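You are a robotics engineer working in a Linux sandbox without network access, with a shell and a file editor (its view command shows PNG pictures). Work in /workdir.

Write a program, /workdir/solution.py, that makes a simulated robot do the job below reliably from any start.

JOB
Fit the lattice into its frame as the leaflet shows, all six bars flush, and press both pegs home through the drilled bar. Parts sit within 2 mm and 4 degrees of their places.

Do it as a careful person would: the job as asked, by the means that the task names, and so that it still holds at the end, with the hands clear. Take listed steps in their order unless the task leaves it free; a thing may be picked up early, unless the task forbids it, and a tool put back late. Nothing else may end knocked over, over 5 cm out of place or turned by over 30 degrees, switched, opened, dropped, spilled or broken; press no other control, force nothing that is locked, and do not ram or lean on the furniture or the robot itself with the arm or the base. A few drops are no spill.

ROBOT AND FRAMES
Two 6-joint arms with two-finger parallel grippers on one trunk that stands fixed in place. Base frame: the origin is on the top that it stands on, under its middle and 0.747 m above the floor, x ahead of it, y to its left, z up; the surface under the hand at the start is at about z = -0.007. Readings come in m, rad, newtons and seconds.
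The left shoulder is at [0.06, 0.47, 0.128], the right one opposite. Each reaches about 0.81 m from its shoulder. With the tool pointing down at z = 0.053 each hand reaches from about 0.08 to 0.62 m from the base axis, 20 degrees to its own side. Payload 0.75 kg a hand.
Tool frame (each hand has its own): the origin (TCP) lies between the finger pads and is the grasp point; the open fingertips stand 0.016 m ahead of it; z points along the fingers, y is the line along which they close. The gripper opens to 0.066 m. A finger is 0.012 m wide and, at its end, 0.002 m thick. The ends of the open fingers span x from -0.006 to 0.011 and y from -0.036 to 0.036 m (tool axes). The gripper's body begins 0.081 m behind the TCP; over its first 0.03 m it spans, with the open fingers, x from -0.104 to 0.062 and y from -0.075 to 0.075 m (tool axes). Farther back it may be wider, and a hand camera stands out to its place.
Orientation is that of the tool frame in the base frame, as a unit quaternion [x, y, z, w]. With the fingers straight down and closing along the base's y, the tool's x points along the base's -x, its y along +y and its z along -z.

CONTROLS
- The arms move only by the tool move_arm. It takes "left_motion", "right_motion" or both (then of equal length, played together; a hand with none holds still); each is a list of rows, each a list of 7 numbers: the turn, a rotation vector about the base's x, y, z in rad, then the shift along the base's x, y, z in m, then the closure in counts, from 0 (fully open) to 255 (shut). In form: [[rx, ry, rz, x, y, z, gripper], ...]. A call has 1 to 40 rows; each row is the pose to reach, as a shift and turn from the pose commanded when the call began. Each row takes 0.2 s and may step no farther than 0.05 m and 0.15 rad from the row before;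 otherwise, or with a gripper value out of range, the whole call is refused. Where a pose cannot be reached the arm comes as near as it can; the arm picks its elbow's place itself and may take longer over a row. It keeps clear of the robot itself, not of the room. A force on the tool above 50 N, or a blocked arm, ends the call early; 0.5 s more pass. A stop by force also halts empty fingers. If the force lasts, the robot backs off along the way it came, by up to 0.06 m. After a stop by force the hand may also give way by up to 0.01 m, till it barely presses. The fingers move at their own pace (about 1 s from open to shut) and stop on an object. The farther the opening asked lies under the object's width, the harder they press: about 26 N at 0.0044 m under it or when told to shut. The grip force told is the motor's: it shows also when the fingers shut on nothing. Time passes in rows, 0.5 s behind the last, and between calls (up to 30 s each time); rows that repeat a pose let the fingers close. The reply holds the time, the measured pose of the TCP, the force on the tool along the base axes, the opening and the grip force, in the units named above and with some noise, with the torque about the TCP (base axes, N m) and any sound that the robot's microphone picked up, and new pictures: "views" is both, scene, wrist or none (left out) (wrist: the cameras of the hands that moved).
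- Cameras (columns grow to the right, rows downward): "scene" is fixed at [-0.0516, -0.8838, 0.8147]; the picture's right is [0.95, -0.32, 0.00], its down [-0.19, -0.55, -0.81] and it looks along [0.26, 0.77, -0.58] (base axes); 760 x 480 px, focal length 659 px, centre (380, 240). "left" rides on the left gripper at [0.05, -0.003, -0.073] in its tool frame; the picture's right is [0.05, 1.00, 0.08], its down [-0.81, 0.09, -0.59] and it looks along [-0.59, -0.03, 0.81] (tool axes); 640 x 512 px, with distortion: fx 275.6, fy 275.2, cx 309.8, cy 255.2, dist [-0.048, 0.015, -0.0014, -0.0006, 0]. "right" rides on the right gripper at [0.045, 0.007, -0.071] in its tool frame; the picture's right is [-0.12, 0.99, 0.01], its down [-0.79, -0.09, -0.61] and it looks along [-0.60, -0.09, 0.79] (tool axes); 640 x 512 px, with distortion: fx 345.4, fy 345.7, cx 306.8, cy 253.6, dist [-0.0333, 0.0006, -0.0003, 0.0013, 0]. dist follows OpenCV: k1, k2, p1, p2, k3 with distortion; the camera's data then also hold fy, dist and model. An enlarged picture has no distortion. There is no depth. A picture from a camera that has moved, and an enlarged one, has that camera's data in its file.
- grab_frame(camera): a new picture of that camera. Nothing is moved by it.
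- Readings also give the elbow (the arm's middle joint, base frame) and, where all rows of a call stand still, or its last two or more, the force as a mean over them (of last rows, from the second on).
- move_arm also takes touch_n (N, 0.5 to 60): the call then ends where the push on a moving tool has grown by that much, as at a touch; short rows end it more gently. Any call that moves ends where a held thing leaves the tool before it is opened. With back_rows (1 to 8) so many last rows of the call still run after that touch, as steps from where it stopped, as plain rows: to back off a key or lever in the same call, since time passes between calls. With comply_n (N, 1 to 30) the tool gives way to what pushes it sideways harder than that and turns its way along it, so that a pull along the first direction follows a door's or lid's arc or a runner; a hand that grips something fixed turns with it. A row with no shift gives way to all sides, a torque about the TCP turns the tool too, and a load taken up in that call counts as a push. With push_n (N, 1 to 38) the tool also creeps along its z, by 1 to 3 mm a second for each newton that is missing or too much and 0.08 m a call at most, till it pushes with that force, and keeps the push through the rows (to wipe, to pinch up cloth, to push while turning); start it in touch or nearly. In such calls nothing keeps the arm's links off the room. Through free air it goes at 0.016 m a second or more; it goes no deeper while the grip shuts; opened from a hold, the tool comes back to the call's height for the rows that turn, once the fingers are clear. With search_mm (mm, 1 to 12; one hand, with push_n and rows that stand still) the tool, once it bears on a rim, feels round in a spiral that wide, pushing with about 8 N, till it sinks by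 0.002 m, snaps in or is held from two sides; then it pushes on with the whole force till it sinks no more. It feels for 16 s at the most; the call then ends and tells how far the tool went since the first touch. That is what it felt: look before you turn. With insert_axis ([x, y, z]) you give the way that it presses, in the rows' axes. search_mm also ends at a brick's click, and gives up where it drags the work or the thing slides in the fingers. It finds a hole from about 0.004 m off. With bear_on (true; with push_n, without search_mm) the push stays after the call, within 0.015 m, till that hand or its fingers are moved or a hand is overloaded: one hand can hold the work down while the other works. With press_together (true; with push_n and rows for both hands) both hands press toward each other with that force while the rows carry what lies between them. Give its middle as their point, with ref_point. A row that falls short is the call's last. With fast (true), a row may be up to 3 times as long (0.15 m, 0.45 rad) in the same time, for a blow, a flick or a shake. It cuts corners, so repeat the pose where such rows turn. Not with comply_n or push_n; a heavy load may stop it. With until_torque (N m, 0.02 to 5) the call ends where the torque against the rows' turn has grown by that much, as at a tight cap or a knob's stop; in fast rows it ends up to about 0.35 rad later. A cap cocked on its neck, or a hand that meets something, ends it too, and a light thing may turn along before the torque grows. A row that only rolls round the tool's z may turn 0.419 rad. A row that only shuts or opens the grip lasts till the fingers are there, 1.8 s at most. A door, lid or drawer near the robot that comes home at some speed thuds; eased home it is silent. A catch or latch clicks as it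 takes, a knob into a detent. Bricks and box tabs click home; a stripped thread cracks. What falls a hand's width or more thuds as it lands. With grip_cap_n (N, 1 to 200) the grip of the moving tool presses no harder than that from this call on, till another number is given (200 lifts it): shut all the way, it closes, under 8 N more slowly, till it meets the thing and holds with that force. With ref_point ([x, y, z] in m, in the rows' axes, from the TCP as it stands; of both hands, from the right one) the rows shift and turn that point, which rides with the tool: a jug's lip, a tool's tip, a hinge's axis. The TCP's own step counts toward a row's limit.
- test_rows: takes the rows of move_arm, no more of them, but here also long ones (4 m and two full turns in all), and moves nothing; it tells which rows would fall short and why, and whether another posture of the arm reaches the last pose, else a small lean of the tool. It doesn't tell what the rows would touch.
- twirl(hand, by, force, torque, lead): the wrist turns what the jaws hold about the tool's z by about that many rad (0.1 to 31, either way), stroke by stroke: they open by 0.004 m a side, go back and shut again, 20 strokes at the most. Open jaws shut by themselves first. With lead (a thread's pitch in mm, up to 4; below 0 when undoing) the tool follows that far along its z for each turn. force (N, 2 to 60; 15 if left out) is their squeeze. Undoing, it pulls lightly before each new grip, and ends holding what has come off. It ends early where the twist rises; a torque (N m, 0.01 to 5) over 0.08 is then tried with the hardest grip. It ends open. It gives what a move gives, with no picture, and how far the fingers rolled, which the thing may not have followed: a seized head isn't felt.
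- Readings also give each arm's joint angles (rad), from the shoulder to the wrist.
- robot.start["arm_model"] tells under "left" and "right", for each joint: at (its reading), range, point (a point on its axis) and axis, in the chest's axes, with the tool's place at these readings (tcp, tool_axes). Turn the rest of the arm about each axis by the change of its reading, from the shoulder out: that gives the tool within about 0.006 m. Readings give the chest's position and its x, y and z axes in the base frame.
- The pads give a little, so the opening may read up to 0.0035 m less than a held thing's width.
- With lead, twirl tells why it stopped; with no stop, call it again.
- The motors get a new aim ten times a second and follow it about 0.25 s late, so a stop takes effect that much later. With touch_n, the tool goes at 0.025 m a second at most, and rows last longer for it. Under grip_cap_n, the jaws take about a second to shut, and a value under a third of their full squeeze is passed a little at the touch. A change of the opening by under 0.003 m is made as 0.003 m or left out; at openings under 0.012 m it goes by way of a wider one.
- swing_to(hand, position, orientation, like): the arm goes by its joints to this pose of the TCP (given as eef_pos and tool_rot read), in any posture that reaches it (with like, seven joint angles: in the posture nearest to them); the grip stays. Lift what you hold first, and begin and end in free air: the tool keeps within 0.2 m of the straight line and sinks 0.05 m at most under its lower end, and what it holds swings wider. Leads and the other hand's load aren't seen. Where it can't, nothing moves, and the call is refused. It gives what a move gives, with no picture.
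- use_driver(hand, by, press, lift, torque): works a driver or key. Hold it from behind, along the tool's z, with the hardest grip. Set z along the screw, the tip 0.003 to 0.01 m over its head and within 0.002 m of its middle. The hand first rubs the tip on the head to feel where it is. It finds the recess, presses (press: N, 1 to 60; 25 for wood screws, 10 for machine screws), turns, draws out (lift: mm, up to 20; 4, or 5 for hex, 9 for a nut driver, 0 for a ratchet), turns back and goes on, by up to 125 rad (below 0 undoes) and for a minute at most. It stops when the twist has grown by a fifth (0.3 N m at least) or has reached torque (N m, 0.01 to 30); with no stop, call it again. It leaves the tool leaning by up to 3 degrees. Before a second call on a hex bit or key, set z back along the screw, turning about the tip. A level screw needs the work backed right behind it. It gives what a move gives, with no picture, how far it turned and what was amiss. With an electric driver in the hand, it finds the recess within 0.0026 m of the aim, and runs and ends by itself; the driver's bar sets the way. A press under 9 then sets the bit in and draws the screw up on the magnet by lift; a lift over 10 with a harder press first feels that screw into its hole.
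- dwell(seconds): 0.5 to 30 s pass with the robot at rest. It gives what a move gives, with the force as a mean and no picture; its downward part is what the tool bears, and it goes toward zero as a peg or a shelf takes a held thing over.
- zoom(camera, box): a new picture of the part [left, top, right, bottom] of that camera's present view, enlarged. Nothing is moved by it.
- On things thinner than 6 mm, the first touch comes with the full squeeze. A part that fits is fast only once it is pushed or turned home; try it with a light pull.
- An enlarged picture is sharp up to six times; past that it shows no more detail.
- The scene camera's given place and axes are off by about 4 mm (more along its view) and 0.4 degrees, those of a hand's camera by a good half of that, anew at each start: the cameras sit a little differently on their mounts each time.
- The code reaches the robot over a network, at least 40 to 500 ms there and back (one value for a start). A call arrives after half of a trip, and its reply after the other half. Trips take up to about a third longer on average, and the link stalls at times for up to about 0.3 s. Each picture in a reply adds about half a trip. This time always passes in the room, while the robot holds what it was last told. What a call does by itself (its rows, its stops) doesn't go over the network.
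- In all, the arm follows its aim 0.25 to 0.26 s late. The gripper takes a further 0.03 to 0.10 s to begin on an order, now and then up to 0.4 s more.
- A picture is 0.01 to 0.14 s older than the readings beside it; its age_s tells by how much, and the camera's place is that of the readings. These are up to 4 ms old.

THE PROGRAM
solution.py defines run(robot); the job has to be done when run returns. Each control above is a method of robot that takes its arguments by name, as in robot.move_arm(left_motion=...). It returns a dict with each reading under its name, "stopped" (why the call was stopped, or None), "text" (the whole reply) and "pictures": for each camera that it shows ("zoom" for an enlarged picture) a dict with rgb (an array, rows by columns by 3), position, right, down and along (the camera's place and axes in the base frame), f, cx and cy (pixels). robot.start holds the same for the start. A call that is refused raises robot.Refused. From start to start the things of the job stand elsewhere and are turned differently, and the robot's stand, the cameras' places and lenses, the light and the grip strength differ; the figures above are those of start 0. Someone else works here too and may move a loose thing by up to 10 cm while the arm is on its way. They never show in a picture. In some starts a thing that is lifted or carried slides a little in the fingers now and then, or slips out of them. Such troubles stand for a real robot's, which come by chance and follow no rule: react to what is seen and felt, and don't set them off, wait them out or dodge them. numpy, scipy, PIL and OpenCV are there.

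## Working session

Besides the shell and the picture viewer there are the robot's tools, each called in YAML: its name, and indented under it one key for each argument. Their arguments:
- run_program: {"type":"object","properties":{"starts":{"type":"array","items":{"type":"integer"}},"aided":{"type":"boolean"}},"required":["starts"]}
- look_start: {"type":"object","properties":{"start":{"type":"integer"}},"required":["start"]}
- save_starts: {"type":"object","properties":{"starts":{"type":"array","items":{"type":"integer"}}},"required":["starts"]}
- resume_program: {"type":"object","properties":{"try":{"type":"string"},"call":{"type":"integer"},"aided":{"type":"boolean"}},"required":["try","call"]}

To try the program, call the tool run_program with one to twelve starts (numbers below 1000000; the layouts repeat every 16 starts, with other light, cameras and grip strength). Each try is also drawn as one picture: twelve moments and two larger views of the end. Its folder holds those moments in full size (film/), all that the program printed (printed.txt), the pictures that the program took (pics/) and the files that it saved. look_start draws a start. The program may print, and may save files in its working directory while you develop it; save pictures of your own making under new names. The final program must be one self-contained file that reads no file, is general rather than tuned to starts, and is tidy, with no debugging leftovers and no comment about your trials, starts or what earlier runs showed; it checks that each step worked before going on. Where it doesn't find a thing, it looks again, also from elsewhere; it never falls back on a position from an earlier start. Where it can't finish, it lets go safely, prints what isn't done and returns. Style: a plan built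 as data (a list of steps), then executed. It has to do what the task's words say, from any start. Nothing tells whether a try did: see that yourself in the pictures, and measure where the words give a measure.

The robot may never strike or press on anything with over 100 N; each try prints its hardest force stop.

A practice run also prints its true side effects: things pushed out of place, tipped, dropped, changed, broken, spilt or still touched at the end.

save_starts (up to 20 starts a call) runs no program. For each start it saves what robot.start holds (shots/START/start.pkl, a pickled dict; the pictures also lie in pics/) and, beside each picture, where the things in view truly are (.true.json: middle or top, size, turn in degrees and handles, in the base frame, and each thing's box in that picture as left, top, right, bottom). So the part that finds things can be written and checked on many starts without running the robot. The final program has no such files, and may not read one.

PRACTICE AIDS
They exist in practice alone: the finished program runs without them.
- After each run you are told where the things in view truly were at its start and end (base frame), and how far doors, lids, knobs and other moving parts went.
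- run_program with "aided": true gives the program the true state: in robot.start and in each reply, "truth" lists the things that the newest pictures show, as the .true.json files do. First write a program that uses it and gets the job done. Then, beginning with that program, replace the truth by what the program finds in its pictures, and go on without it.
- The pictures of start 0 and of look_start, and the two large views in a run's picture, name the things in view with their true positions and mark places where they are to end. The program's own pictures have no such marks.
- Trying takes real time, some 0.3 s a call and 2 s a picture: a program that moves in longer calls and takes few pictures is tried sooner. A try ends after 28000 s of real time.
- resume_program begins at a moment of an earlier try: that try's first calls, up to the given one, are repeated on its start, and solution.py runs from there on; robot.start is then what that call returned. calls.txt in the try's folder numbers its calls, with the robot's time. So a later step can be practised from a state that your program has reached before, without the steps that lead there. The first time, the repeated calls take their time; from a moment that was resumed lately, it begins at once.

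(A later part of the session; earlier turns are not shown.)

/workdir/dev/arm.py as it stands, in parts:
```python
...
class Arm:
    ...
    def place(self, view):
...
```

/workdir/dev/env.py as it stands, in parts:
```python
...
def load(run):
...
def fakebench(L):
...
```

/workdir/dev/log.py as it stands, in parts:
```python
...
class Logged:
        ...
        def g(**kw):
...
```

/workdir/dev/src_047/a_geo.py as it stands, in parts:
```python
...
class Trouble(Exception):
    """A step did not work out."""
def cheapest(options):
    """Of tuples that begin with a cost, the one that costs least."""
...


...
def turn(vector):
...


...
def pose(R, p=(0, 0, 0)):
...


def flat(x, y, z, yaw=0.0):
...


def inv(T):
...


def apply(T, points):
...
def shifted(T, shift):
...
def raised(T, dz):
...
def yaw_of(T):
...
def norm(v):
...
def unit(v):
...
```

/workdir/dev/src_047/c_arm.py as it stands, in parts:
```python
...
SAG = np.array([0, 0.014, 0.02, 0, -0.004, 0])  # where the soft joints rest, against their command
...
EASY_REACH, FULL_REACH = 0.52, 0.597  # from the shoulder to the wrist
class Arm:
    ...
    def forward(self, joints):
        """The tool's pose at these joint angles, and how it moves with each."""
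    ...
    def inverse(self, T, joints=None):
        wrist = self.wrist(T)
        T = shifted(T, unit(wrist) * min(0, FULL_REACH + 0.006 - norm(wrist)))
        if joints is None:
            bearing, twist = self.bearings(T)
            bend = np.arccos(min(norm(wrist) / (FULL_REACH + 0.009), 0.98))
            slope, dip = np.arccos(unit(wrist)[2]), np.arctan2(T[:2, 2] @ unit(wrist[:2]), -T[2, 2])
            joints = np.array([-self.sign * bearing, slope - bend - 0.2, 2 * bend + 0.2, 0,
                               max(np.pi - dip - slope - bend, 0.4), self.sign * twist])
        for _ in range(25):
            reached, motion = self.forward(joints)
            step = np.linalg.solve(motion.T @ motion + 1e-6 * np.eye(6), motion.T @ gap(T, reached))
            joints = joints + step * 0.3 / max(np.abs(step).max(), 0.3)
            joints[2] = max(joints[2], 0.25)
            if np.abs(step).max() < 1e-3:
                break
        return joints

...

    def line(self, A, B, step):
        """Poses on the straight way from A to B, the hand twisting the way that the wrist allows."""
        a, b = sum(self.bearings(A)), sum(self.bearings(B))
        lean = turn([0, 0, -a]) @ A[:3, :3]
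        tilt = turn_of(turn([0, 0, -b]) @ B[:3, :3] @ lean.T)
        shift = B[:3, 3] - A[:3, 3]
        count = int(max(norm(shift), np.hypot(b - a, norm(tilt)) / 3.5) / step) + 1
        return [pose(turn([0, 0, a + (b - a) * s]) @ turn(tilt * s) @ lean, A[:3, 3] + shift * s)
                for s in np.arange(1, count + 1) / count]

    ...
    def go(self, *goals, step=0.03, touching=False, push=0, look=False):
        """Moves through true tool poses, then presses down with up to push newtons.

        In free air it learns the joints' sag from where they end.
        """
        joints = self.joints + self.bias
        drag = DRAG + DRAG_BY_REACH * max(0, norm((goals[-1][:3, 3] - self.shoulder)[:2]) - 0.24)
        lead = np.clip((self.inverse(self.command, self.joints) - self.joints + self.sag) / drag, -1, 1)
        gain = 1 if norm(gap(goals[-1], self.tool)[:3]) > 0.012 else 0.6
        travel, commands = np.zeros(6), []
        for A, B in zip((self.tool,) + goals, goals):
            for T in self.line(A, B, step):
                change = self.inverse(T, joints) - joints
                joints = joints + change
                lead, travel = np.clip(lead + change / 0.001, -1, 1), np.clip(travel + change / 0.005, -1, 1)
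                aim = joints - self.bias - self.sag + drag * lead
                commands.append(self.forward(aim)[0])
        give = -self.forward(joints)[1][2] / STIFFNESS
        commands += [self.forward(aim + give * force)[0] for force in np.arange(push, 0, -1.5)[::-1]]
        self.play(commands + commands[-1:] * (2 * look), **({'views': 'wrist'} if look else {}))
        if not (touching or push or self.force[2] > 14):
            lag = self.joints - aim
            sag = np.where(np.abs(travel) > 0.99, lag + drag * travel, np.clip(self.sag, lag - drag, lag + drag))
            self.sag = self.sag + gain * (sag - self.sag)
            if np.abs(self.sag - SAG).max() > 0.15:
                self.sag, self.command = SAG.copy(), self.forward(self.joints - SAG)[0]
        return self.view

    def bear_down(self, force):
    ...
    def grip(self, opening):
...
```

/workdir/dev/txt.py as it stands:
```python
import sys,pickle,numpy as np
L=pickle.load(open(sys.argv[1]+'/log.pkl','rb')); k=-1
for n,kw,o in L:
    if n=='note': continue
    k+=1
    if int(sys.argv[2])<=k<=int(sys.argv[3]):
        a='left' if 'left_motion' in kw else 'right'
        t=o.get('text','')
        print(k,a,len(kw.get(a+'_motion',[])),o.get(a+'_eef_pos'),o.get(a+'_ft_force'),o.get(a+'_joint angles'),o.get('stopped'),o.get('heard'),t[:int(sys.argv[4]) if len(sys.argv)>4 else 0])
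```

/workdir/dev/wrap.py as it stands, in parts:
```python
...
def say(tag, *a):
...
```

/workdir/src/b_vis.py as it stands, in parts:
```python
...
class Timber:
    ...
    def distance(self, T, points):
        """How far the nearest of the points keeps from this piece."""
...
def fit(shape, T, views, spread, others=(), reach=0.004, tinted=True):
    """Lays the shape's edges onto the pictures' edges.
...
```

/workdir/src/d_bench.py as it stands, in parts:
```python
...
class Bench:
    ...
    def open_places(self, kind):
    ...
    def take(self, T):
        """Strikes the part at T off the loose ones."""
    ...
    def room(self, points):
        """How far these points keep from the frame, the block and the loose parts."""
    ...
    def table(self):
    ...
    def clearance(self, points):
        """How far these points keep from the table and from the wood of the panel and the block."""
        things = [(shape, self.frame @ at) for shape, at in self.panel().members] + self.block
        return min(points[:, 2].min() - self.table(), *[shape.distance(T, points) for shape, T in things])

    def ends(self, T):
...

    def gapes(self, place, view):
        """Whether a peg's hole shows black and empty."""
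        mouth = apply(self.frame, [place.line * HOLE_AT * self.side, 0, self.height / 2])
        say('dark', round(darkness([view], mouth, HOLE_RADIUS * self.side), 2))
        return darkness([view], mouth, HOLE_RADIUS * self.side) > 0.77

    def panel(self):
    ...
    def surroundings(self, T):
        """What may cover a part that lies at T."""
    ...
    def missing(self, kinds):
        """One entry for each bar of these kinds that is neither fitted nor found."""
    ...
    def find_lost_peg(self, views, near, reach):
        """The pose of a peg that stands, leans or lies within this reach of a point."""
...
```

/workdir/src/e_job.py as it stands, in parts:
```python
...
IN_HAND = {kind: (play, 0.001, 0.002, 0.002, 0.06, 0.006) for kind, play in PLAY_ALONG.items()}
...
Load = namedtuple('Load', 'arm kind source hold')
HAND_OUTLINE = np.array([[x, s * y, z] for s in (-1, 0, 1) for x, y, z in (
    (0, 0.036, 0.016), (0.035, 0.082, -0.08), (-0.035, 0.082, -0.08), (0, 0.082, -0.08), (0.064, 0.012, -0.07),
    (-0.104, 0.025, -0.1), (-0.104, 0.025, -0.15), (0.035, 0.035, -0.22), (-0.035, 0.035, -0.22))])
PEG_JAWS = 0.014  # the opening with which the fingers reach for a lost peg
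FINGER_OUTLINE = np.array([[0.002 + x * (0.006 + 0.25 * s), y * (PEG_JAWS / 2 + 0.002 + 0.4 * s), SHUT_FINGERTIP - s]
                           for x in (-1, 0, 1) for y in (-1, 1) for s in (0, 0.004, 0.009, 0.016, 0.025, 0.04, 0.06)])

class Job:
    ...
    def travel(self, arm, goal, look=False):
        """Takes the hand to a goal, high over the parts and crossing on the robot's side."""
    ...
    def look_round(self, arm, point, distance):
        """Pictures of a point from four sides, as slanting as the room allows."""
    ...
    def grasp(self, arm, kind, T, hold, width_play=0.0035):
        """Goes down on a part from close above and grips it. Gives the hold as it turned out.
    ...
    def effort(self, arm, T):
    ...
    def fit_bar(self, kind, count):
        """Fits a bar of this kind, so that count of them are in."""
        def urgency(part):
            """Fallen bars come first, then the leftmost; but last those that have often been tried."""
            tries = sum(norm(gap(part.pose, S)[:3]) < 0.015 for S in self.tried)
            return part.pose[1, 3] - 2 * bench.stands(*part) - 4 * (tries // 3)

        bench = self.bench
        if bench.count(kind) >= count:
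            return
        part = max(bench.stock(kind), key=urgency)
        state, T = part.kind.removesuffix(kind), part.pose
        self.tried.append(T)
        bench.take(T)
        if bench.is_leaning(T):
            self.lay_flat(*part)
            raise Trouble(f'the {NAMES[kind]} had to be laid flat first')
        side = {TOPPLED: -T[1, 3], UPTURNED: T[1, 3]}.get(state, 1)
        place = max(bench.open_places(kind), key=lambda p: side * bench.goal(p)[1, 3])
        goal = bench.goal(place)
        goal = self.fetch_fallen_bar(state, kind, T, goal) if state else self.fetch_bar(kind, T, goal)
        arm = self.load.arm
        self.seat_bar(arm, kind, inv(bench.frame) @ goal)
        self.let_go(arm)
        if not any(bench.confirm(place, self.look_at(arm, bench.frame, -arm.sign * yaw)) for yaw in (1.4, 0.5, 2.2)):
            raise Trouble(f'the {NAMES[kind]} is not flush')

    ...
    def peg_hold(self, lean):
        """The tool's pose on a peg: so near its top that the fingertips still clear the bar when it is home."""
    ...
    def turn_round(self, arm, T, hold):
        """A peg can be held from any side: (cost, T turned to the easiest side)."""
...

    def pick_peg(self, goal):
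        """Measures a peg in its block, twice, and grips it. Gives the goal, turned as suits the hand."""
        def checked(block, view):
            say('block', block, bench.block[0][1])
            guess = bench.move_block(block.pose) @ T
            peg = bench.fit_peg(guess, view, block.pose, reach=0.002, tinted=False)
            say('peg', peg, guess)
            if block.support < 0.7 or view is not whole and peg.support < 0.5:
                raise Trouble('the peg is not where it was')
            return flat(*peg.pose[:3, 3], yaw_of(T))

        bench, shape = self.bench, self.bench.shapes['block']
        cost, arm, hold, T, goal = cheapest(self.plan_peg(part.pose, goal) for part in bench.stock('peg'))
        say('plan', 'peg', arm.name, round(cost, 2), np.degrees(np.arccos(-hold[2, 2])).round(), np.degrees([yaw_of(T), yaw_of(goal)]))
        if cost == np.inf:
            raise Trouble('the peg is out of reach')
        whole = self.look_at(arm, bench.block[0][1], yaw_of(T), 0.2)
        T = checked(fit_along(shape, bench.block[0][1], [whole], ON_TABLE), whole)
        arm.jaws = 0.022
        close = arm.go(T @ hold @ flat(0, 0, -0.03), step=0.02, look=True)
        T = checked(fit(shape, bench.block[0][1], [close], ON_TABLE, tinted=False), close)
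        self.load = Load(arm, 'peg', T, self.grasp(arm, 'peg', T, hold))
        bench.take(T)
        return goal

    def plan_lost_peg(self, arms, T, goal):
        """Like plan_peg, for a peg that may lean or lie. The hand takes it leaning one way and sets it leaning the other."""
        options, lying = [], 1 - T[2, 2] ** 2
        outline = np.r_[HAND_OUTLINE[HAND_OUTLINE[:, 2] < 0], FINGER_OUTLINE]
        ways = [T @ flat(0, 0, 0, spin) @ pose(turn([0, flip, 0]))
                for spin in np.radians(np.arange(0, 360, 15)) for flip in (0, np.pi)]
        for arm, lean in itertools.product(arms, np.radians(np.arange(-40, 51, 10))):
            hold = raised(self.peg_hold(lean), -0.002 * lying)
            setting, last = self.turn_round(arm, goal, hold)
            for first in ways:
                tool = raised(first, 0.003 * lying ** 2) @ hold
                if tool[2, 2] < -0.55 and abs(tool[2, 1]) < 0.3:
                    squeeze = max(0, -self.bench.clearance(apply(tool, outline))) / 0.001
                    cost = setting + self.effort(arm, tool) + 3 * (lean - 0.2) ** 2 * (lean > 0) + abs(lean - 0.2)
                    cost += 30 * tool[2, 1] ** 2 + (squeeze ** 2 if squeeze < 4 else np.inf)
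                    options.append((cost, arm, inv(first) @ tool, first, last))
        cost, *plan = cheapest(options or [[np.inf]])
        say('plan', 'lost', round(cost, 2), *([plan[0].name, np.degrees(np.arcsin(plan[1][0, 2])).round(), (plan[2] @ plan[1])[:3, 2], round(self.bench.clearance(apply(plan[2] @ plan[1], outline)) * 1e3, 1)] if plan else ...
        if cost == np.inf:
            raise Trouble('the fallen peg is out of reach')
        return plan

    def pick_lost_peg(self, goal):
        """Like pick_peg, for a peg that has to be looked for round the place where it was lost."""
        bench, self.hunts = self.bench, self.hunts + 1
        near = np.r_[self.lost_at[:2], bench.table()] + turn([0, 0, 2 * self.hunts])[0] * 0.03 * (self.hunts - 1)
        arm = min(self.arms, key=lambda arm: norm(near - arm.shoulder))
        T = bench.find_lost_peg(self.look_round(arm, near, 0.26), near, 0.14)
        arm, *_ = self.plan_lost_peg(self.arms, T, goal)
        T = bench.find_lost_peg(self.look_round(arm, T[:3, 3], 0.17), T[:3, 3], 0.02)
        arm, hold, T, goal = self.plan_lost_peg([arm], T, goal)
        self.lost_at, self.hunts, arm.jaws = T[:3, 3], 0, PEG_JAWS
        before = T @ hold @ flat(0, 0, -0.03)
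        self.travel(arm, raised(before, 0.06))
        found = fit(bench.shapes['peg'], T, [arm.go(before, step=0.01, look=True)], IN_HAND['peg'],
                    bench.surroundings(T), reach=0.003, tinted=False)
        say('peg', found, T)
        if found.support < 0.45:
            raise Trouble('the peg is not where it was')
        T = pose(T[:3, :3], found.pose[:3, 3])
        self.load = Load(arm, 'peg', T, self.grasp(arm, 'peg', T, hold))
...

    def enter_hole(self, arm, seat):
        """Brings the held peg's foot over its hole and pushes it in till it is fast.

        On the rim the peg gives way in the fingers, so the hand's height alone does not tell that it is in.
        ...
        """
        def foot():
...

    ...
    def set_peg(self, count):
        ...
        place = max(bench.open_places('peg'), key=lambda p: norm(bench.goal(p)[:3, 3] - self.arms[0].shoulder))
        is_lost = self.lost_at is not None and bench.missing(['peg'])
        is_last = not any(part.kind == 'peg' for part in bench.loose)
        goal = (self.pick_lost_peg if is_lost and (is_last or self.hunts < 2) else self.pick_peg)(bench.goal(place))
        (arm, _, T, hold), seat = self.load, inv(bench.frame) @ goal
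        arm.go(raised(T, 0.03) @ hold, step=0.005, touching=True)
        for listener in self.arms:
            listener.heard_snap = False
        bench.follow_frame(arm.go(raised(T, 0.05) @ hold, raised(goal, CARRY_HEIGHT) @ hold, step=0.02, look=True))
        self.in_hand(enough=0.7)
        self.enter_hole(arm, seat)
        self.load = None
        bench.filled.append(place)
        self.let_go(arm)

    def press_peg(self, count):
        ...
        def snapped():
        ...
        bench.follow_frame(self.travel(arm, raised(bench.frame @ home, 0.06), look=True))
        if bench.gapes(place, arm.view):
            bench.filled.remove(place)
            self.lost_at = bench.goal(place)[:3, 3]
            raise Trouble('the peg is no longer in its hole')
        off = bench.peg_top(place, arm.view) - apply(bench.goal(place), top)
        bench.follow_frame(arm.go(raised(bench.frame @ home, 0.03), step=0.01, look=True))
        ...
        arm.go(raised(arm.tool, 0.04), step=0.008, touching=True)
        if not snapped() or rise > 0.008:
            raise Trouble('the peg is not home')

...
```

```bash
cd /workdir && cat > dev/elb3.py <<'E'
import glob,pickle,numpy as np
rows=[]
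for f in sorted(glob.glob('runs/0[3-9]*/log.pkl')):
    try: L=pickle.load(open(f,'rb'))
    except Exception as e: continue
    k=-1; hi=0; lo=9; at=0
    for n,kw,o in L:
        if n=='note': continue
        k+=1
        for a in ('left','right'):
            if a+'_motion' in kw and a+'_joint angles' in o:
                j=o[a+'_joint angles']
                if abs(j[4])>hi: hi=abs(j[4]); at=k
                lo=min(lo,j[5])
    rows.append((hi,lo,at,f[5:-8]))
for r in sorted(rows)[::-1][:22]: print(r)
print(sorted((r[1],r[3]) for r in rows)[:8])
E
python3 dev/elb3.py; python3 dev/txt.py runs/054_start12 172 175 0;  for s in 9 14 4 10 0; do echo "=== $s"; awk '/TEST DROP/{f=1} f' runs/054_start$s/trace.txt | grep -E "TROUBLE|lost|grasp|pressed|seen" | cut -c1-130 | head -28; done
```

```text
(3.067, -1.524, 239, '054_start3')
(2.515, 0.384, 158, '054_start0')
(2.028, 0.328, 364, '054_start13')
(1.777, 0.518, 162, '054_start10')
(1.689, 0.532, 144, '031_start72')
(1.62, 0.532, 146, '045_start136')
(1.529, 0.576, 161, '054_start14')
(1.405, 0.51, 251, '054_start6')
(1.386, 0.234, 358, '053_start13')
(1.286, 0.339, 246, '054_start5')
(1.18, 0.515, 106, '046_start142')
(1.168, 0.565, 91, '035_start78')
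(1.159, 0.335, 238, '054_start12')
(1.136, 0.623, 128, '032_start4')
(1.133, 0.66, 127, '045_start132')
(1.133, 0.637, 32, '042_start126')
(1.107, 0.635, 90, '046_start148')
(1.107, 0.574, 162, '033_start15')
(1.07, 0.634, 179, '033_start13')
(1.058, 0.595, 152, '035_start77')
(1.054, 0.593, 131, '030_start61')
(1.04, 0.511, 94, '048_start166')
[(-1.524, '054_start3'), (0.091, '053_start12'), (0.234, '053_start13'), (0.328, '054_start13'), (0.335, '054_start12'), (0.339, '054_start5'), (0.384, '054_start0'), (0.412, '046_start138')]
172 left 19 [0.2106, 0.274, 0.095] [0.4, -5.7, 0.9] [1.389, -0.531, 0.0, 2.731, -1.007, 0.731, -1.871] None None 
173 left 8 [0.21, 0.2735, 0.0799] [-0.6, -0.9, 2.3] [1.388, -0.48, 0.0, 2.766, -1.098, 0.679, -1.758] None None 
174 left 10 [0.2094, 0.2729, 0.0796] [-2.1, -0.2, 1.6] [1.388, -0.48, 0.0, 2.766, -1.096, 0.675, -1.763] None None 
175 left 12 [0.2094, 0.2729, 0.0796] [-1.6, -1.6, 1.8] [1.388, -0.48, 0.0, 2.766, -1.096, 0.675, -1.763] None None 
=== 9
150 TROUBLE TEST DROP
167 lost [1.89,1.89,1.89,1.88] [330.2,317.3,-2.3] 89.0
167 plan lost 2.68 left -40.0 [0.11,0.77,-0.63] 0.1
171 lost [1.8,1.8,1.8,1.8] [330.3,317.3,-2.3] 90.0
171 plan lost 2.34 left 40.0 [0.11,0.76,-0.65] -0.7
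175 grasp [3.2,-21.9,13.3,-58.5,-35.8,-25.1]
176 grasp [3.8,-22.,13.1,-61.7,-36.4,-30.]
177 grasp [3.8,-21.9,13.,-63.1,-38.9,-28.1]
178 TROUBLE the hand has no proper grip on the peg
197 lost [1.89,1.89,1.89,1.89] [330.1,317.3,-2.9] 90.0
197 plan lost 2.64 left -40.0 [0.11,0.75,-0.65] 0.6
201 lost [1.82,1.82,1.82,1.82] [330.,317.2,-2.2] 90.0
201 plan lost 2.6 left -40.0 [0.11,0.75,-0.65] 1.3
206 grasp [0.2,-2.,-0.7,0.3,0.6,2.1]
216 seen [3.7,-0.9,-9.3]
217 seen [5.2,-2.1,-17.]
232 pressed [0.,0.,-0.75] [-2.1,-1.2,15.2] True
238 grasp [0.4,-0.2,-0.4,4.,-2.2,1.5]
242 TROUBLE TEST DROP
259 lost [1.59,1.59,1.58,1.58] [265.5,77.6,-2.] 87.0
259 plan lost 3.64 left -40.0 [0.7,0.2,-0.68] -1.5
263 lost [1.64,1.63,1.63,1.15] [265.4,77.7,-1.6] 91.0
263 plan lost 4.2 left 50.0 [0.6,0.17,-0.78] -1.2
267 grasp [-4.,-8.6,17.5,-30.2,-27.2,-26.2]
268 grasp [-3.8,-8.8,17.4,-28.6,-28.9,-30.]
269 grasp [-3.5,-8.9,17.5,-28.,-28.8,-31.9]
270 TROUBLE the hand has no proper grip on the peg
289 lost [1.41,1.4,1.39,1.39] [275.7,76.8,-1.1] 89.0
=== 14
135 TROUBLE TEST DROP
152 lost [1.86,1.86,1.85,1.85] [312.7,245.1,-0.9] 88.0
152 plan lost 1.62 left 40.0 [0.74,-0.03,-0.67] 2.3
156 lost [1.93,1.92,1.92,1.92] [312.5,245.3,-0.9] 88.0
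156 plan lost 1.61 left 40.0 [0.75,-0.03,-0.67] 2.3
160 grasp [1.,-1.6,1.2,-2.2,-2.5,-0.7]
162 TROUBLE the left arm stopped: stopped in row 3 (left hand): the held thing left the tool; the commanded pose is now the measur
182 lost [1.86,1.86,1.84,1.82] [312.9,242.,-1.6] 89.0
182 plan lost 1.61 left 40.0 [0.75,-0.03,-0.66] 1.6
186 lost [1.85,1.85,1.85,1.84] [313.,242.,-1.1] 88.0
186 plan lost 1.62 left 40.0 [0.75,-0.04,-0.66] 2.2
190 grasp [-0.63,0.12,1.62,1.78,0.71,-0.28]
202 seen [-0.3,-0.,-8.6]
203 seen [0.9,0.6,-17.6]
215 pressed [0.,0.,1.42] [1.,-1.3,18.3] True
220 grasp [0.9,-2.,-1.,-1.9,-4.4,-1.7]
224 TROUBLE TEST DROP
240 lost [1.8,1.79,1.79,1.79] [122.6,13.9,3.2] 78.0
240 plan lost 17.69 left 50.0 [-0.78,-0.15,-0.61] -3.8
245 lost [1.69,1.59,1.55,1.5] [120.7,16.5,-0.6] 88.0
245 plan lost 7.95 left 50.0 [-0.67,-0.05,-0.74] -2.2
249 grasp [12.8,-5.,19.7,-40.6,16.4,34.7]
250 grasp [12.6,-5.4,19.7,-41.7,16.3,37.3]
251 grasp [12.3,-5.8,19.9,-43.6,16.2,38.]
252 TROUBLE the hand has no proper grip on the peg
271 lost [1.59,1.58,1.54,1.5] [121.4,16.,3.6] 89.0
271 plan lost 7.55 left -40.0 [-0.75,-0.1,-0.66] -2.4
275 lost [1.74,1.73,1.69,1.61] [120.9,16.4,-1.1] 91.0
=== 4
134 TROUBLE TEST DROP
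151 lost [1.74,1.74,1.73,1.6] [181.3,164.8,9.8] 2.0
151 plan lost 0.46 left 20.0 [-0.12,-0.29,-0.95] 24.5
155 lost [1.81,1.81,1.8,1.8] [181.2,164.5,9.] 0.0
155 plan lost 0.49 left 20.0 [0.32,-0.12,-0.94] 23.6
159 grasp [-0.5,-1.1,0.5,-4.7,0.1,-7.7]
170 seen [-0.3,-0.8,-10.]
171 seen [0.3,-2.,-15.1]
184 pressed [0.,0.,0.9] [0.5,1.,17.8] True
190 grasp [-0.37,0.5,0.48,0.51,-0.19,-1.14]
194 TROUBLE TEST DROP
210 lost [1.06,0.98,0.88,0.88] [198.6,-26.,-4.6] 81.0
210 TROUBLE no loose peg is seen
226 lost [1.59,1.59,1.57,1.56] [156.5,92.4,14.5] 89.0
226 plan lost 10.14 left 50.0 [-0.14,0.64,-0.75] -2.7
231 lost [1.15,1.15,1.13,1.13] [154.6,95.8,13.7] 90.0
231 TROUBLE no loose peg is seen
249 lost [1.35,1.29,1.26,1.23] [198.5,-24.9,-6.5] 87.0
249 plan lost 14.2 right 50.0 [0.42,-0.44,-0.79] -3.2
253 lost [1.2,1.14,1.08,0.89] [199.7,-26.5,-4.6] 89.0
253 plan lost 14.16 right 50.0 [0.44,-0.49,-0.75] -3.1
257 grasp [-10.2,9.3,20.2,38.9,-15.7,25.6]
258 grasp [-9.9,8.9,20.1,33.4,-23.,24.9]
259 grasp [-9.7,8.6,20.2,31.3,-26.1,27.2]
260 TROUBLE the hand has no proper grip on the peg
279 lost [1.45,1.21,1.13,1.06] [161.6,94.9,14.3] 86.0
279 plan lost 4.12 left 40.0 [-0.26,0.69,-0.67] -0.3
284 lost [0.94,0.93,0.92,0.87] [160.1,96.2,13.8] 88.0
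=== 10
136 TROUBLE TEST DROP
153 lost [1.71,1.71,1.62,1.61] [362.2,131.5,-1.9] 91.0
153 plan lost 2.97 left 50.0 [0.16,-0.64,-0.75] 0.2
157 lost [1.67,1.67,1.63,1.49] [362.2,131.,-2.3] 90.0
157 plan lost 1.73 left 40.0 [0.19,-0.74,-0.65] -0.0
162 grasp [1.2,1.3,0.9,-3.9,-1.,4.8]
174 seen [1.1,1.,-9.3]
175 TROUBLE the left arm stopped: stopped in row 4 (left hand): the held thing left the tool; the commanded pose is now the measur
194 lost [1.49,1.05,0.94,0.92] [333.7,-141.,23.1] 9.0
194 plan lost 0.14 right 10.0 [0.08,0.32,-0.94] 12.4
198 lost [1.54,1.51,0.98,0.95] [333.,-142.,23.5] 5.0
198 plan lost 0.08 right 10.0 [0.06,0.24,-0.97] 13.3
202 grasp [0.4,-0.1,0.9,2.2,0.8,-0.6]
210 seen [6.5,6.5,-10.]
211 seen [7.,6.8,-18.8]
223 pressed [0.,0.,-0.14] [-1.9,-1.8,16.6] True
229 grasp [-0.4,0.9,0.5,1.7,2.2,1.3]
233 TROUBLE TEST DROP
250 lost [1.52,1.16,0.96,0.93] [299.5,33.9,36.1] 0.0
250 plan lost 0.03 left 10.0 [0.08,-0.16,-0.98] 26.7
254 lost [1.3,1.24,1.1,1.09] [299.7,33.9,33.3] 0.0
254 plan lost 0.03 left 10.0 [0.09,-0.16,-0.98] 24.0
258 grasp [0.1,0.2,0.6,2.1,-2.8,-2.1]
266 seen [2.5,-3.8,-7.6]
267 seen [2.2,-3.6,-19.7]
281 pressed [0.,0.,-1.57] [-0.4,1.1,14.4] True
=== 0
130 TROUBLE TEST DROP
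147 lost [1.73,1.65,1.25,1.22] [244.,183.3,-4.3] 91.0
147 plan lost 2.66 left -40.0 [0.56,-0.54,-0.63] 0.7
151 lost [1.7,1.69,1.13,1.12] [243.6,182.6,-3.5] 90.0
151 plan lost 1.7 left 40.0 [0.53,-0.55,-0.65] 1.7
155 grasp [-0.7,-0.4,2.4,1.6,-0.,-1.]
156 TROUBLE the left arm stopped: stopped in row 1 (left hand): the force on the tool passed its limit at 50 N (the readings are f
175 lost [1.73,1.73,1.68,1.59] [245.3,182.7,-3.3] 100.0
175 plan lost 0.9 left 30.0 [0.57,-0.5,-0.65] 2.8
179 lost [1.76,1.44,1.18,1.16] [244.6,182.9,-3.6] 89.0
179 plan lost 1.74 left 40.0 [0.53,-0.53,-0.66] 1.1
183 grasp [-1.6,0.8,-0.1,0.5,6.1,-2.7]
192 seen [0.3,-1.2,-6.5]
193 seen [2.2,-2.1,-13.]
215 pressed [0.,0.,0.39] [-0.4,-1.1,22.4] True
221 grasp [0.2,-1.3,-1.,-1.2,-1.,-7.5]
225 TROUBLE TEST DROP
242 lost [1.63,1.63,1.63,1.63] [236.9,136.1,6.5] 41.0
242 plan lost 5.44 left 50.0 [0.05,0.19,-0.98] -1.4
246 lost [1.55,1.49,1.46,1.45] [236.5,135.6,7.2] 41.0
246 plan lost 1.96 left -40.0 [-0.02,-0.01,-1.] -0.9
250 grasp [-0.8,-0.2,1.5,-1.2,-2.6,7.]
260 seen [-0.8,1.2,-13.6]
261 seen [0.1,1.8,-16.7]
281 pressed [0.,0.,-0.43] [-2.9,2.5,22.2] True
```

```bash
cd /workdir && cat dev/env.py dev/ed.py dev/build.sh; cat dev/t42.py | head -50
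```

```text
import sys,time,glob; sys.path.insert(0,'/workdir/dev')
exec(''.join(open(f).read() for f in sorted(glob.glob('/workdir/src/[a-z]_*.py'))+['/workdir/dev/log.py','/workdir/dev/wrap.py']))
from util import *; from mont import mont; from lay import layout
class Fake: pass
def load(run):
    Lg=loadrun(run); r=Fake(); r.start=dict(Lg[0][2]); P=dict(r.start['pictures'])
    for n,kw,o in Lg[1:3]:
        if n=='grab_frame': P.update(o['pictures']); o['pictures']={}
    if Lg[1][0]=='grab_frame': r.start.update(Lg[3][2])
    r.start['pictures']={c:withrgb(p) for c,p in P.items()}
    job=Job(r); arms=job.arms; V=[]; k=0
    for n,kw,o in Lg[1:]:
        if n=='note' and kw['tag']=='side':
            for a,(b,m) in zip(arms,kw['args'][1]): a.bias,a.mount=b,m
            job.L,job.FT=kw['args'][0],kw['args'][2]
    for n,kw,o in Lg[1:]:
        k+=n!='note'
        if n=='note' and V: V[-1].notes.append(kw)
        for a in arms:
            if a.name in o.get('pictures',{}):
                o=dict(o,pictures={a.name:withrgb(o['pictures'][a.name])}); a.note(o); V.append(a.view); a.view.call=k; a.view.tool=a.tool; a.view.notes=[]
    job.log=Lg
    return job,V
def loadcal(s,n='009'):
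    job,V=load(f'runs/{n}_start{s}'); FT,L,c=pickle.load(open(f'runs/{n}_start{s}/cal.pkl','rb'))
    for a,(b,m) in zip(job.arms,c): a.bias,a.mount=b,m
    for v in V: v.pose=v.arm.camera(v.joints)[0]
    return job,V,FT,L
def overlay(v,items,k=2):
    im=big(v,k)
    for (sh,T),col in zip(items,[(0,255,0),(255,0,255),(0,200,255),(255,255,0)]*5): dots(im,v.project(sh.edges(T,v)[0]).clip(-999,2000),col,k)
    return im
def fakebench(L):
    b=Bench.__new__(Bench); b.side=L; b.height=HEIGHT*L; b.shapes={k:make_shape(k,L) for k in ('frame','pale','brown','drilled','block','peg')}
    b.filled=[Place(k,l) for k in('pale','brown','drilled') for l in LINES[k]]; b.loose,b.block,b.vacated=[],[],[]
    return b
def crop(v,p,r=40,k=4,pts=(),mask=False):
    c=v.project(p).round().astype(int); rgb=v.rgb.copy()
    if mask: rgb[...,2]+=90*v.robot_mask
    im=cv2.getRectSubPix(rgb.clip(0,255).astype(np.uint8),(2*r+1,2*r+1),(float(c[0]),float(c[1]))); im=cv2.resize(im,None,fx=k,fy=k,interpolation=cv2.INTER_CUBIC)
    for P,col in zip(pts,[(0,255,0),(255,0,255),(0,200,255)]):
        for u in (v.project(P)-c+r+0.5)*k: cv2.circle(im,tuple(int(x) for x in u.clip(-99,9999)),0,col,1)
    return im
def sheet(ims,cols,f='v/m.png'):
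    ims=list(ims)+[np.zeros_like(ims[0])]*(-len(ims)%cols)
    Image.fromarray(np.vstack([np.hstack(ims[i:i+cols]) for i in range(0,len(ims),cols)])).save(f)
def sub(f,a,b):
    s=open(f).read(); assert s.count(a)==1,(f,a,s.count(a)); open(f,'w').write(s.replace(a,b))
def cut(f,a,b,new):
    s=open(f).read(); i=s.index(a); j=s.index(b,i) if b else len(s); open(f,'w').write(s[:i]+new+s[j:])
A,B,C,D,J=['/workdir/src/'+x for x in ('a_geo.py','b_vis.py','c_arm.py','d_bench.py','e_job.py')]
cd /workdir; cat src/[a-z]_*.py $1 dev/log.py dev/wrap.py > solution.py; python3 -m py_compile solution.py
from env import *
import env
D=pickle.load(open('dev/t38.pkl','rb'))
for d in D:
    if not d['close']: continue
    job,V=load(d['run']); c=d['pegs'][-1]['centre']+d['off']
    b=job.bench=fakebench(d['L']); b.frame=d['frame']
    b.block=[(b.shapes['block'],flat(*(d['block']['centre']+d['off']),np.radians(d['block']['yaw'])))]
    t=time.time()
    try:
        T=b.find_lost_peg(d['close'],c,0.03); print((c*1e3).round())
        for pl in b.open_places('peg'): job.plan_lost_peg(job.arms,T,b.goal(pl))
    except Trouble as e: print(e)
    print(d['run'],round(time.time()-t))
```

```bash
cd /workdir && grep -h " dark " runs/0{3,4,5}*/trace.txt | awk '{print $3}' | sort -n | uniq -c | awk '{printf "%s:%s ", $2,$1}'; echo; grep -H " dark 0\.[6-9]" runs/0{3,4,5}*/trace.txt | grep -v 054_start3; grep -l "not home" runs/0{3,4,5}*/trace.txt runs/0{3,4,5}*/printed.txt; sed -n 140,200p src/b_vis.py; grep -n "def darkness" -A22 src/b_vis.py
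```

```text
0.0:1 0.03:1 0.05:1 0.06:1 0.07:1 0.09:1 0.1:1 0.14:2 0.15:1 0.16:4 0.17:3 0.18:3 0.19:1 0.2:2 0.21:4 0.22:4 0.23:6 0.24:2 0.25:2 0.26:2 0.27:2 0.28:6 0.29:3 0.3:3 0.31:6 0.32:2 0.33:5 0.34:1 0.35:4 0.36:1 0.37:3 0.38:9 0.39:4 0.4:5 0.41:4 0.42:4 0.43:6 0.44:3 0.45:2 0.46:2 0.47:4 0.48:1 0.49:3 0.51:2 0.54:2 0.55:1 0.58:2 0.69:1 0.71:1 0.72:2 0.73:2 0.74:1 
runs/054_start3/trace.txt
runs/054_start5/trace.txt
runs/054_start3/printed.txt
runs/054_start5/printed.txt

    def contrast(self, middles, axes, views):
        """For each middle and axis, how steadily a dowel there looks browner than what lies beside and beyond it."""
        radius, _, half = self.half
        total, weights = 0, 0.3
        for view in views:
            rays = unit(view.pose[:3, 3] - middles)
            across = unit(np.cross(axes, rays))
            beyond = radius * np.cross(rays, across)
            along = half * axes + beyond * np.abs((axes * rays).sum(1, keepdims=True))
            basis = np.stack([along, radius * across, beyond], 1)
            uv = view.project(middles[:, None, None, None] + DOWEL_PROBES @ basis[:, None, None])
            inner, outer = np.moveaxis(np.log(view.sample(uv) + 12) @ BROWN, 1, 0)
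            weight = view.shows(uv).mean((1, 2, 3)) > 0.4
            total, weights = total + weight * np.tanh((inner - outer).min(1) / 0.06).mean(1), weights + weight
        return total / weights

    def search(self, point, views):
        """Where a dowel shows best, lying any way near this point: (contrast, pose)."""
        random = np.random.default_rng(0)
        middles, axes = random.normal(point, 0.004, (1500, 3)), unit(random.normal(size=(1500, 3)))
        for scatter in (0.002, 0.0015, 0.001, 0.0006, 0):
            contrast = self.contrast(middles, axes, views)
            best = np.repeat(np.argsort(-contrast)[:10], 40)
            middles = random.normal(middles[best], scatter)
            axes = unit(random.normal(axes[best], scatter / self.half[2]))
        x, y, z = axes[0] * np.sign(axes[0, 2])
        return contrast.max(), pose(turn([0, 0, np.arctan2(y, x)]) @ turn([0, np.arccos(z), 0]), middles[0])


def make_shape(kind, side):
    """The model of one kind of part, for a frame of this side."""
    top, half = HEIGHT / 2, NOTCH / 2
    lines = (-SPACING, 0, SPACING)
    from_above = [[(x - half, -1, top - UPPER_CUT), (x + half, 1, 1)] for x in lines]
    from_below = [[(x - half, -1, -1), (x + half, 1, LOWER_CUT - top)] for x in lines]
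    laps = [[(x - LAP, -1, -1), (x + LAP, 1, LOWER_CUT - top)] for x in (-0.5, 0.5)]
    if kind == 'peg':
        return Dowel(PEG_RADIUS * side, PEG_LENGTH * side)
    if kind == 'frame':
        window = [[(RAIL - 0.5, RAIL - 0.5, -1), (0.5 - RAIL, 0.5 - RAIL, 1)]]
        size, cuts = (1, 1, HEIGHT), window + from_above + np.array(from_above)[..., [1, 0, 2]].tolist()
    elif kind == 'block':
        size, cuts = BLOCK, []
    else:
        size, cuts = (1, WIDTH, HEIGHT), laps + (from_above if 'pale' in kind else from_below)
    if kind.startswith(TOPPLED):
        size, cuts = [np.array(x)[..., [0, 2, 1]] for x in (size, cuts)]
    if kind.startswith(UPTURNED):
        cuts = np.sort(np.array(cuts) * [1, 1, -1], axis=1)
    holes = [(x, HOLE_RADIUS) for x in (-HOLE_AT, HOLE_AT) if kind == 'drilled']
    tint = LIGHT if kind == 'frame' or 'pale' in kind else WARM
    return Timber(*[np.array(x) * side for x in (size, cuts, holes)], tint)


Fit = namedtuple('Fit', 'pose support count cov')


def edge_hits(view, uv, tangent, normal, tint, reach):
    """The three strongest colour steps across each edge point: offsets in pixels, and strengths."""
    step = 0.5 if reach < 8 else 1.0
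278:def darkness(views, point, radius, cover=None):
279-    """How much darker a spot on a level face is than the wood round it: near 1 for a hole."""
280-    ring = np.array([[np.cos(a), np.sin(a), 0] for a in np.arange(8) * np.pi / 4]) * radius
281-    values = []
282-    for view in views:
283-        uv = view.project(point + np.array([0.4 * ring, 1.6 * ring]))
284-        steep = unit(view.pose[:3, 3] - point)[2] > 0.75
285-        if steep and view.shows(uv[1]).all() and not (cover and cover[0].hides(cover[1], view, point[None])[0]):
286-            inner, outer = np.median(view.sample(uv)[..., 0], axis=1)
287-            values.append(1 - inner / max(inner, outer, 1))
288-    return np.mean(values) if values else 0.0
289-
290-
291-def brownness(points, views):
292-    """How red and dark these points look."""
293-    pixels = [(view, view.project(points)) for view in views]
294-    colours = np.concatenate([view.sample(uv)[view.shows(uv)] for view, uv in pixels])
295-    return np.median(np.log(colours + 12) @ BROWN) if len(colours) else -np.inf
296-
297-
298-class Chart:
299-    """Pictures laid onto a level plane, as if seen from straight above."""
300-    CELL = 0.002
```

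```bash
cd /workdir && cp -r src dev/src_054 && cat > /tmp/e1.py <<'E'
import sys; sys.path.insert(0,'/workdir/dev'); from ed import *
sub(C,"""        wrist = self.wrist(T)
        T = shifted(T, unit(wrist) * min(0, FULL_REACH + 0.006 - norm(wrist)))
        if joints is None:
""","""        if joints is None:
            wrist = self.wrist(T)
""")
sub(C,"""    def line(self, A, B, step):
""","""    def is_cramped(self, T):
        \"\"\"Whether a pose winds the forearm up, or folds the hand against the upper arm.\"\"\"
        _, _, elbow, roll, _, _ = self.inverse(T)
        return abs(roll) > (1.3 if elbow < 2.6 else 0.6)

    def within_reach(self, T):
        \"\"\"The pose, drawn toward the shoulder if need be, so that the elbow never straightens.\"\"\"
        return shifted(T, unit(self.wrist(T)) * min(0, FULL_REACH + 0.003 - norm(self.wrist(T))))

    def line(self, A, B, step):
""")
sub(C,"change = self.inverse(T, joints) - joints","change = self.inverse(self.within_reach(T), joints) - joints")
sub(C,"""            if np.abs(self.sag - SAG).max() > 0.15:
                self.sag, self.command = SAG.copy(), self.forward(self.joints - SAG)[0]
""","""            if np.abs(self.sag - SAG).max() > 0.15:
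                say('SHORT', lag)
                self.sag, self.command = SAG.copy(), self.forward(self.joints - SAG)[0]
""")
sub(J,"(-0.104, 0.025, -0.1), ","(-0.104, 0.025, -0.085), ")
sub(D,'''        """How far these points keep from the table and from the wood of the panel and the block."""
        things = [(shape, self.frame @ at) for shape, at in self.panel().members] + self.block
        return min(points[:, 2].min() - self.table(), *[shape.distance(T, points) for shape, T in things])
''','''        """How far these points keep from the wood of the panel and the block."""
        things = [(shape, self.frame @ at) for shape, at in self.panel().members] + self.block
        return min(shape.distance(T, points) for shape, T in things)
''')
sub(D,"self.side) > 0.77","self.side) > 0.6")
cut(J,"    def plan_lost_peg","    def enter_hole",'''    def plan_lost_peg(self, arms, T, goal):
        """Like plan_peg, for a peg that may lean or lie: the hand takes it leaning one way and sets it the other."""
        options, lying, bench = [], 1 - T[2, 2] ** 2, self.bench
        outline = np.r_[HAND_OUTLINE[HAND_OUTLINE[:, 2] < 0], FINGER_OUTLINE]
        ways = [T @ flat(0, 0, 0, spin) @ pose(turn([0, flip, 0]))
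                for spin in np.radians(np.arange(0, 360, 15)) for flip in (0, np.pi)]
        for arm, lean in itertools.product(arms, np.radians(np.arange(-40, 51, 10))):
            hold = raised(self.peg_hold(lean), -0.002 * lying)
            setting, last = self.turn_round(arm, goal, hold)
            for first in ways:
                tool = raised(first, 0.002 * lying ** 2) @ hold
                points = apply(tool, outline)
                if points[:, 2].min() > bench.table() - 0.003 and abs(tool[2, 1]) < 0.3 and not arm.is_cramped(tool):
                    cost = setting + self.effort(arm, tool) + 3 * (lean - 0.2) ** 2 * (lean > 0) + abs(lean - 0.2)
                    cost += 30 * tool[2, 1] ** 2 + np.interp(bench.clearance(points), (-0.001, 0.004), (5, 0), np.inf)
                    options.append((cost, arm, inv(first) @ tool, first, last))
        cost, *plan = cheapest(options or [[np.inf]])
        say('plan', 'lost', round(cost, 2), *([plan[0].name, np.degrees(np.arcsin(plan[1][0, 2])).round(), (plan[2] @ plan[1])[:3, 2], round(self.bench.clearance(apply(plan[2] @ plan[1], outline)) * 1e3, 1)] if plan else []))
        if cost == np.inf:
            raise Trouble('the fallen peg is out of reach')
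        return plan

    def hunt_peg(self):
        """Looks for a peg round the place where it was lost, each time from elsewhere. Gives its pose."""
        near = np.r_[self.lost_at[:2], self.bench.table()] + turn([0, 0, 2 * self.hunts])[0] * 0.03 * self.hunts
        self.hunts += 1
        arm = min(self.arms, key=lambda arm: norm(near - arm.shoulder))
        return self.bench.find_lost_peg(self.look_round(arm, near, 0.26), near, 0.14)

    def pick_lost_peg(self, T, goal):
        """Like pick_peg, for a lost peg that has been found at T."""
        bench, (arm, *_) = self.bench, self.plan_lost_peg(self.arms, T, goal)
        T = bench.find_lost_peg(self.look_round(arm, T[:3, 3], 0.17), T[:3, 3], 0.02)
        arm, hold, T, goal = self.plan_lost_peg([arm], T, goal)
        self.lost_at, self.hunts, arm.jaws = T[:3, 3], 0, PEG_JAWS
        before = T @ hold @ flat(0, 0, -0.03)
        self.travel(arm, raised(before, 0.06))
        found = fit(bench.shapes['peg'], T, [arm.go(before, step=0.01, look=True)], IN_HAND['peg'],
                    bench.surroundings(T), reach=0.003, tinted=False)
        say('peg', found, T)
        if found.support < 0.45:
            raise Trouble('the peg is not where it was')
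        T = pose(T[:3, :3], found.pose[:3, 3])
        standing = flat(*T[:2, 3], max(T[2, 3], bench.table() + bench.shapes['peg'].half[2]), yaw_of(T @ hold))
        self.load = Load(arm, 'peg', standing, self.grasp(arm, 'peg', T, hold))
        self.lost_at = None
        return goal

''')
cut(J,"        is_lost = self.lost_at","        (arm, _, T, hold), seat","""        is_last = not any(part.kind == 'peg' for part in bench.loose)
        if self.lost_at is not None and bench.missing(['peg']) and (is_last or self.hunts < 2):
            T = self.hunt_peg()
            if bench.is_in_hole(place, T):
                bench.filled.append(place)
                self.lost_at, self.hunts = None, 0
                return
            goal = self.pick_lost_peg(T, bench.goal(place))
        else:
            goal = self.pick_peg(bench.goal(place))
""")
sub(D,"    def gapes(self",'''    def is_in_hole(self, place, T):
        """Whether a peg at T stands well in the hole of this place."""
        off = apply(inv(self.goal(place)), T[:3, 3])
        return norm(off[:2]) < 0.005 and off[2] < self.height - 0.005 and T[2, 2] > 0.95

    def gapes(self''')
sub(J,"""        if bench.gapes(place, arm.view):
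            bench.filled.remove(place)
            self.lost_at = bench.goal(place)[:3, 3]
            raise Trouble('the peg is no longer in its hole')
""","""        gaping = bench.gapes(place, arm.view)
""")
sub(J,"""        if not snapped() or rise > 0.008:
""","""        if gaping and rise < -0.003 and not snapped():
            bench.filled.remove(place)
            self.lost_at = bench.goal(place)[:3, 3]
            raise Trouble('the peg is no longer in its hole')
        if not snapped() or rise > 0.008:
""")
sub(J,"for x in (-1, 0, 1) for y in (-1, 1) for s in (0, 0.004, 0.009, 0.016, 0.025, 0.04, 0.06)])","for x in (-1, 0, 1) for y in (-1, 1) for s in np.arange(0, 0.07, 0.003)])")
E
python3 /tmp/e1.py; cat > dev/t43.py <<'E'
from env import *
import env
env.say=lambda *a:None; say=env.say
rng=np.random.default_rng(0)
for s in (2,12,3,9,13,0):
    job,V=load(f'runs/054_start{s}')
    b=job.bench=fakebench(job.L); 
    fr=[n for v in V for n in v.notes if n['tag']=='frame']; bl=[n for v in V for n in v.notes if n['tag']=='block']
    b.frame=fr[10]['args'][0][0]; B=bl[0]['args'][0][0]; b.block=[(b.shapes['block'],B)]
    ok=[]
    for i in range(14):
        pl=b.open_places('peg')[i%2]; g=b.goal(pl)
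        while True:
            p=B[:3,3]+(g[:3,3]-B[:3,3])*rng.uniform(0,0.7)+rng.normal(0,0.03,3); p[2]=b.table()+0.0038
            T=flat(*p,rng.uniform(0,6.3))@pose(turn([0,np.pi/2,0]))
            if b.room(apply(T,np.outer([-1,0,1],[0,0,0.017])))>0.004: break
        try: pl=job.plan_lost_peg(job.arms,T,g); ok.append(1)
        except Trouble: ok.append(0)
    print(s,B[:2,3].round(2),ok)
E
time python3 dev/t43.py 2>&1 | grep -v "plan lost"
```

```text
2 [0.22 0.36] [0, 1, 1, 1, 1, 1, 1, 1, 1, 1, 1, 1, 1, 1]
12 [0.25 0.35] [1, 1, 1, 1, 1, 1, 1, 1, 1, 1, 0, 1, 1, 1]
3 [0.33 0.33] [0, 1, 1, 1, 1, 1, 1, 0, 0, 1, 1, 1, 1, 1]
9 [0.35 0.44] [1, 1, 1, 1, 1, 1, 1, 1, 1, 1, 0, 1, 1, 1]
13 [0.32 0.25] [1, 1, 1, 1, 0, 1, 1, 1, 1, 1, 1, 1, 1, 1]
0 [0.22 0.37] [0, 1, 0, 1, 1, 1, 1, 0, 0, 1, 1, 1, 1, 1]
real	1m7.861s
user	1m4.734s
sys	0m2.162s
```

```bash
cd /workdir && grep -n "def yaw_of" -A4 src/a_geo.py; grep -n "def hand_turn" -A5 src/a_geo.py; cat > /tmp/e2.py <<'E'
import sys; sys.path.insert(0,'/workdir/dev'); from ed import *
sub(J,'''    def pick_peg(self, goal):
        """Measures a peg in its block, twice, and grips it. Gives the goal, turned as suits the hand."""''','''    def approach_peg(self, goal):
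        """Measures a peg in its block from above, then from just over its grip. Gives arm, hold, pose and goal."""''')
sub(J,"""        self.load = Load(arm, 'peg', T, self.grasp(arm, 'peg', T, hold))
        bench.take(T)
        return goal
""","""        bench.take(T)
        return arm, hold, T, goal
""")
sub(J,'''    def pick_lost_peg(self, T, goal):
        """Like pick_peg, for''','''    def approach_lost_peg(self, T, goal):
        """Like approach_peg, for''')
cut(J,"        T = pose(T[:3, :3], found.pose[:3, 3])\n        standing","    def enter_hole","""        return arm, hold, pose(T[:3, :3], found.pose[:3, 3]), goal

""")
cut(J,"            goal = self.pick_lost_peg","        arm.go(raised(T, 0.03) @ hold, step=0.005, touching=True)","""            arm, hold, T, goal = self.approach_lost_peg(T, bench.goal(place))
        else:
            arm, hold, T, goal = self.approach_peg(bench.goal(place))
        hold, seat = self.grasp(arm, 'peg', T, hold), inv(bench.frame) @ goal
        standing = flat(*T[:2, 3], max(T[2, 3], bench.table() + bench.shapes['peg'].half[2]), yaw_of(T @ hold))
        self.load = Load(arm, 'peg', standing, hold)
""")
E
python3 /tmp/e2.py; grep -n "def set_peg" -A36 src/e_job.py
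```

```text
92:def yaw_of(T):
93-    return np.arctan2(-T[0, 1], T[1, 1])
94-
95-
96-def roll_of(T):
116:def hand_turn(yaw, lean=0.0):
117-    """A hand that points down, its camera looking along yaw, its fingers swung that way by lean."""
118-    return turn([0, 0, yaw]) @ turn([0, -lean, 0]) @ np.diag([-1.0, 1.0, -1.0])
593:    def set_peg(self, count):
594-        """Stands a peg in a hole of the drilled bar, so that count of them are in."""
595-        bench = self.bench
596-        if bench.count('peg') >= count:
597-            return
598-        place = max(bench.open_places('peg'), key=lambda p: norm(bench.goal(p)[:3, 3] - self.arms[0].shoulder))
599-        is_last = not any(part.kind == 'peg' for part in bench.loose)
600-        if self.lost_at is not None and bench.missing(['peg']) and (is_last or self.hunts < 2):
601-            T = self.hunt_peg()
602-            if bench.is_in_hole(place, T):
603-                bench.filled.append(place)
604-                self.lost_at, self.hunts = None, 0
605-                return
606-            arm, hold, T, goal = self.approach_lost_peg(T, bench.goal(place))
607-        else:
608-            arm, hold, T, goal = self.approach_peg(bench.goal(place))
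609-        hold, seat = self.grasp(arm, 'peg', T, hold), inv(bench.frame) @ goal
610-        standing = flat(*T[:2, 3], max(T[2, 3], bench.table() + bench.shapes['peg'].half[2]), yaw_of(T @ hold))
611-        self.load = Load(arm, 'peg', standing, hold)
612-        arm.go(raised(T, 0.03) @ hold, step=0.005, touching=True)
613-        for listener in self.arms:
614-            listener.heard_snap = False
615-        bench.follow_frame(arm.go(raised(T, 0.05) @ hold, raised(goal, CARRY_HEIGHT) @ hold, step=0.02, look=True))
616-        self.in_hand(enough=0.7)
617-        self.enter_hole(arm, seat)
618-        self.load = None
619-        bench.filled.append(place)
620-        self.let_go(arm)
621-
622-    def press_peg(self, count):
623-        """Presses the latest peg with the shut fingertips, harder and harder, till it snaps home."""
624-        def snapped():
625-            return any(arm.heard_snap for arm in self.arms)
626-
627-        self.set_peg(count)
628-        bench, place, options = self.bench, self.bench.filled[-1], []
629-        top = bench.shapes['peg'].half * [0, 0, 1]
```

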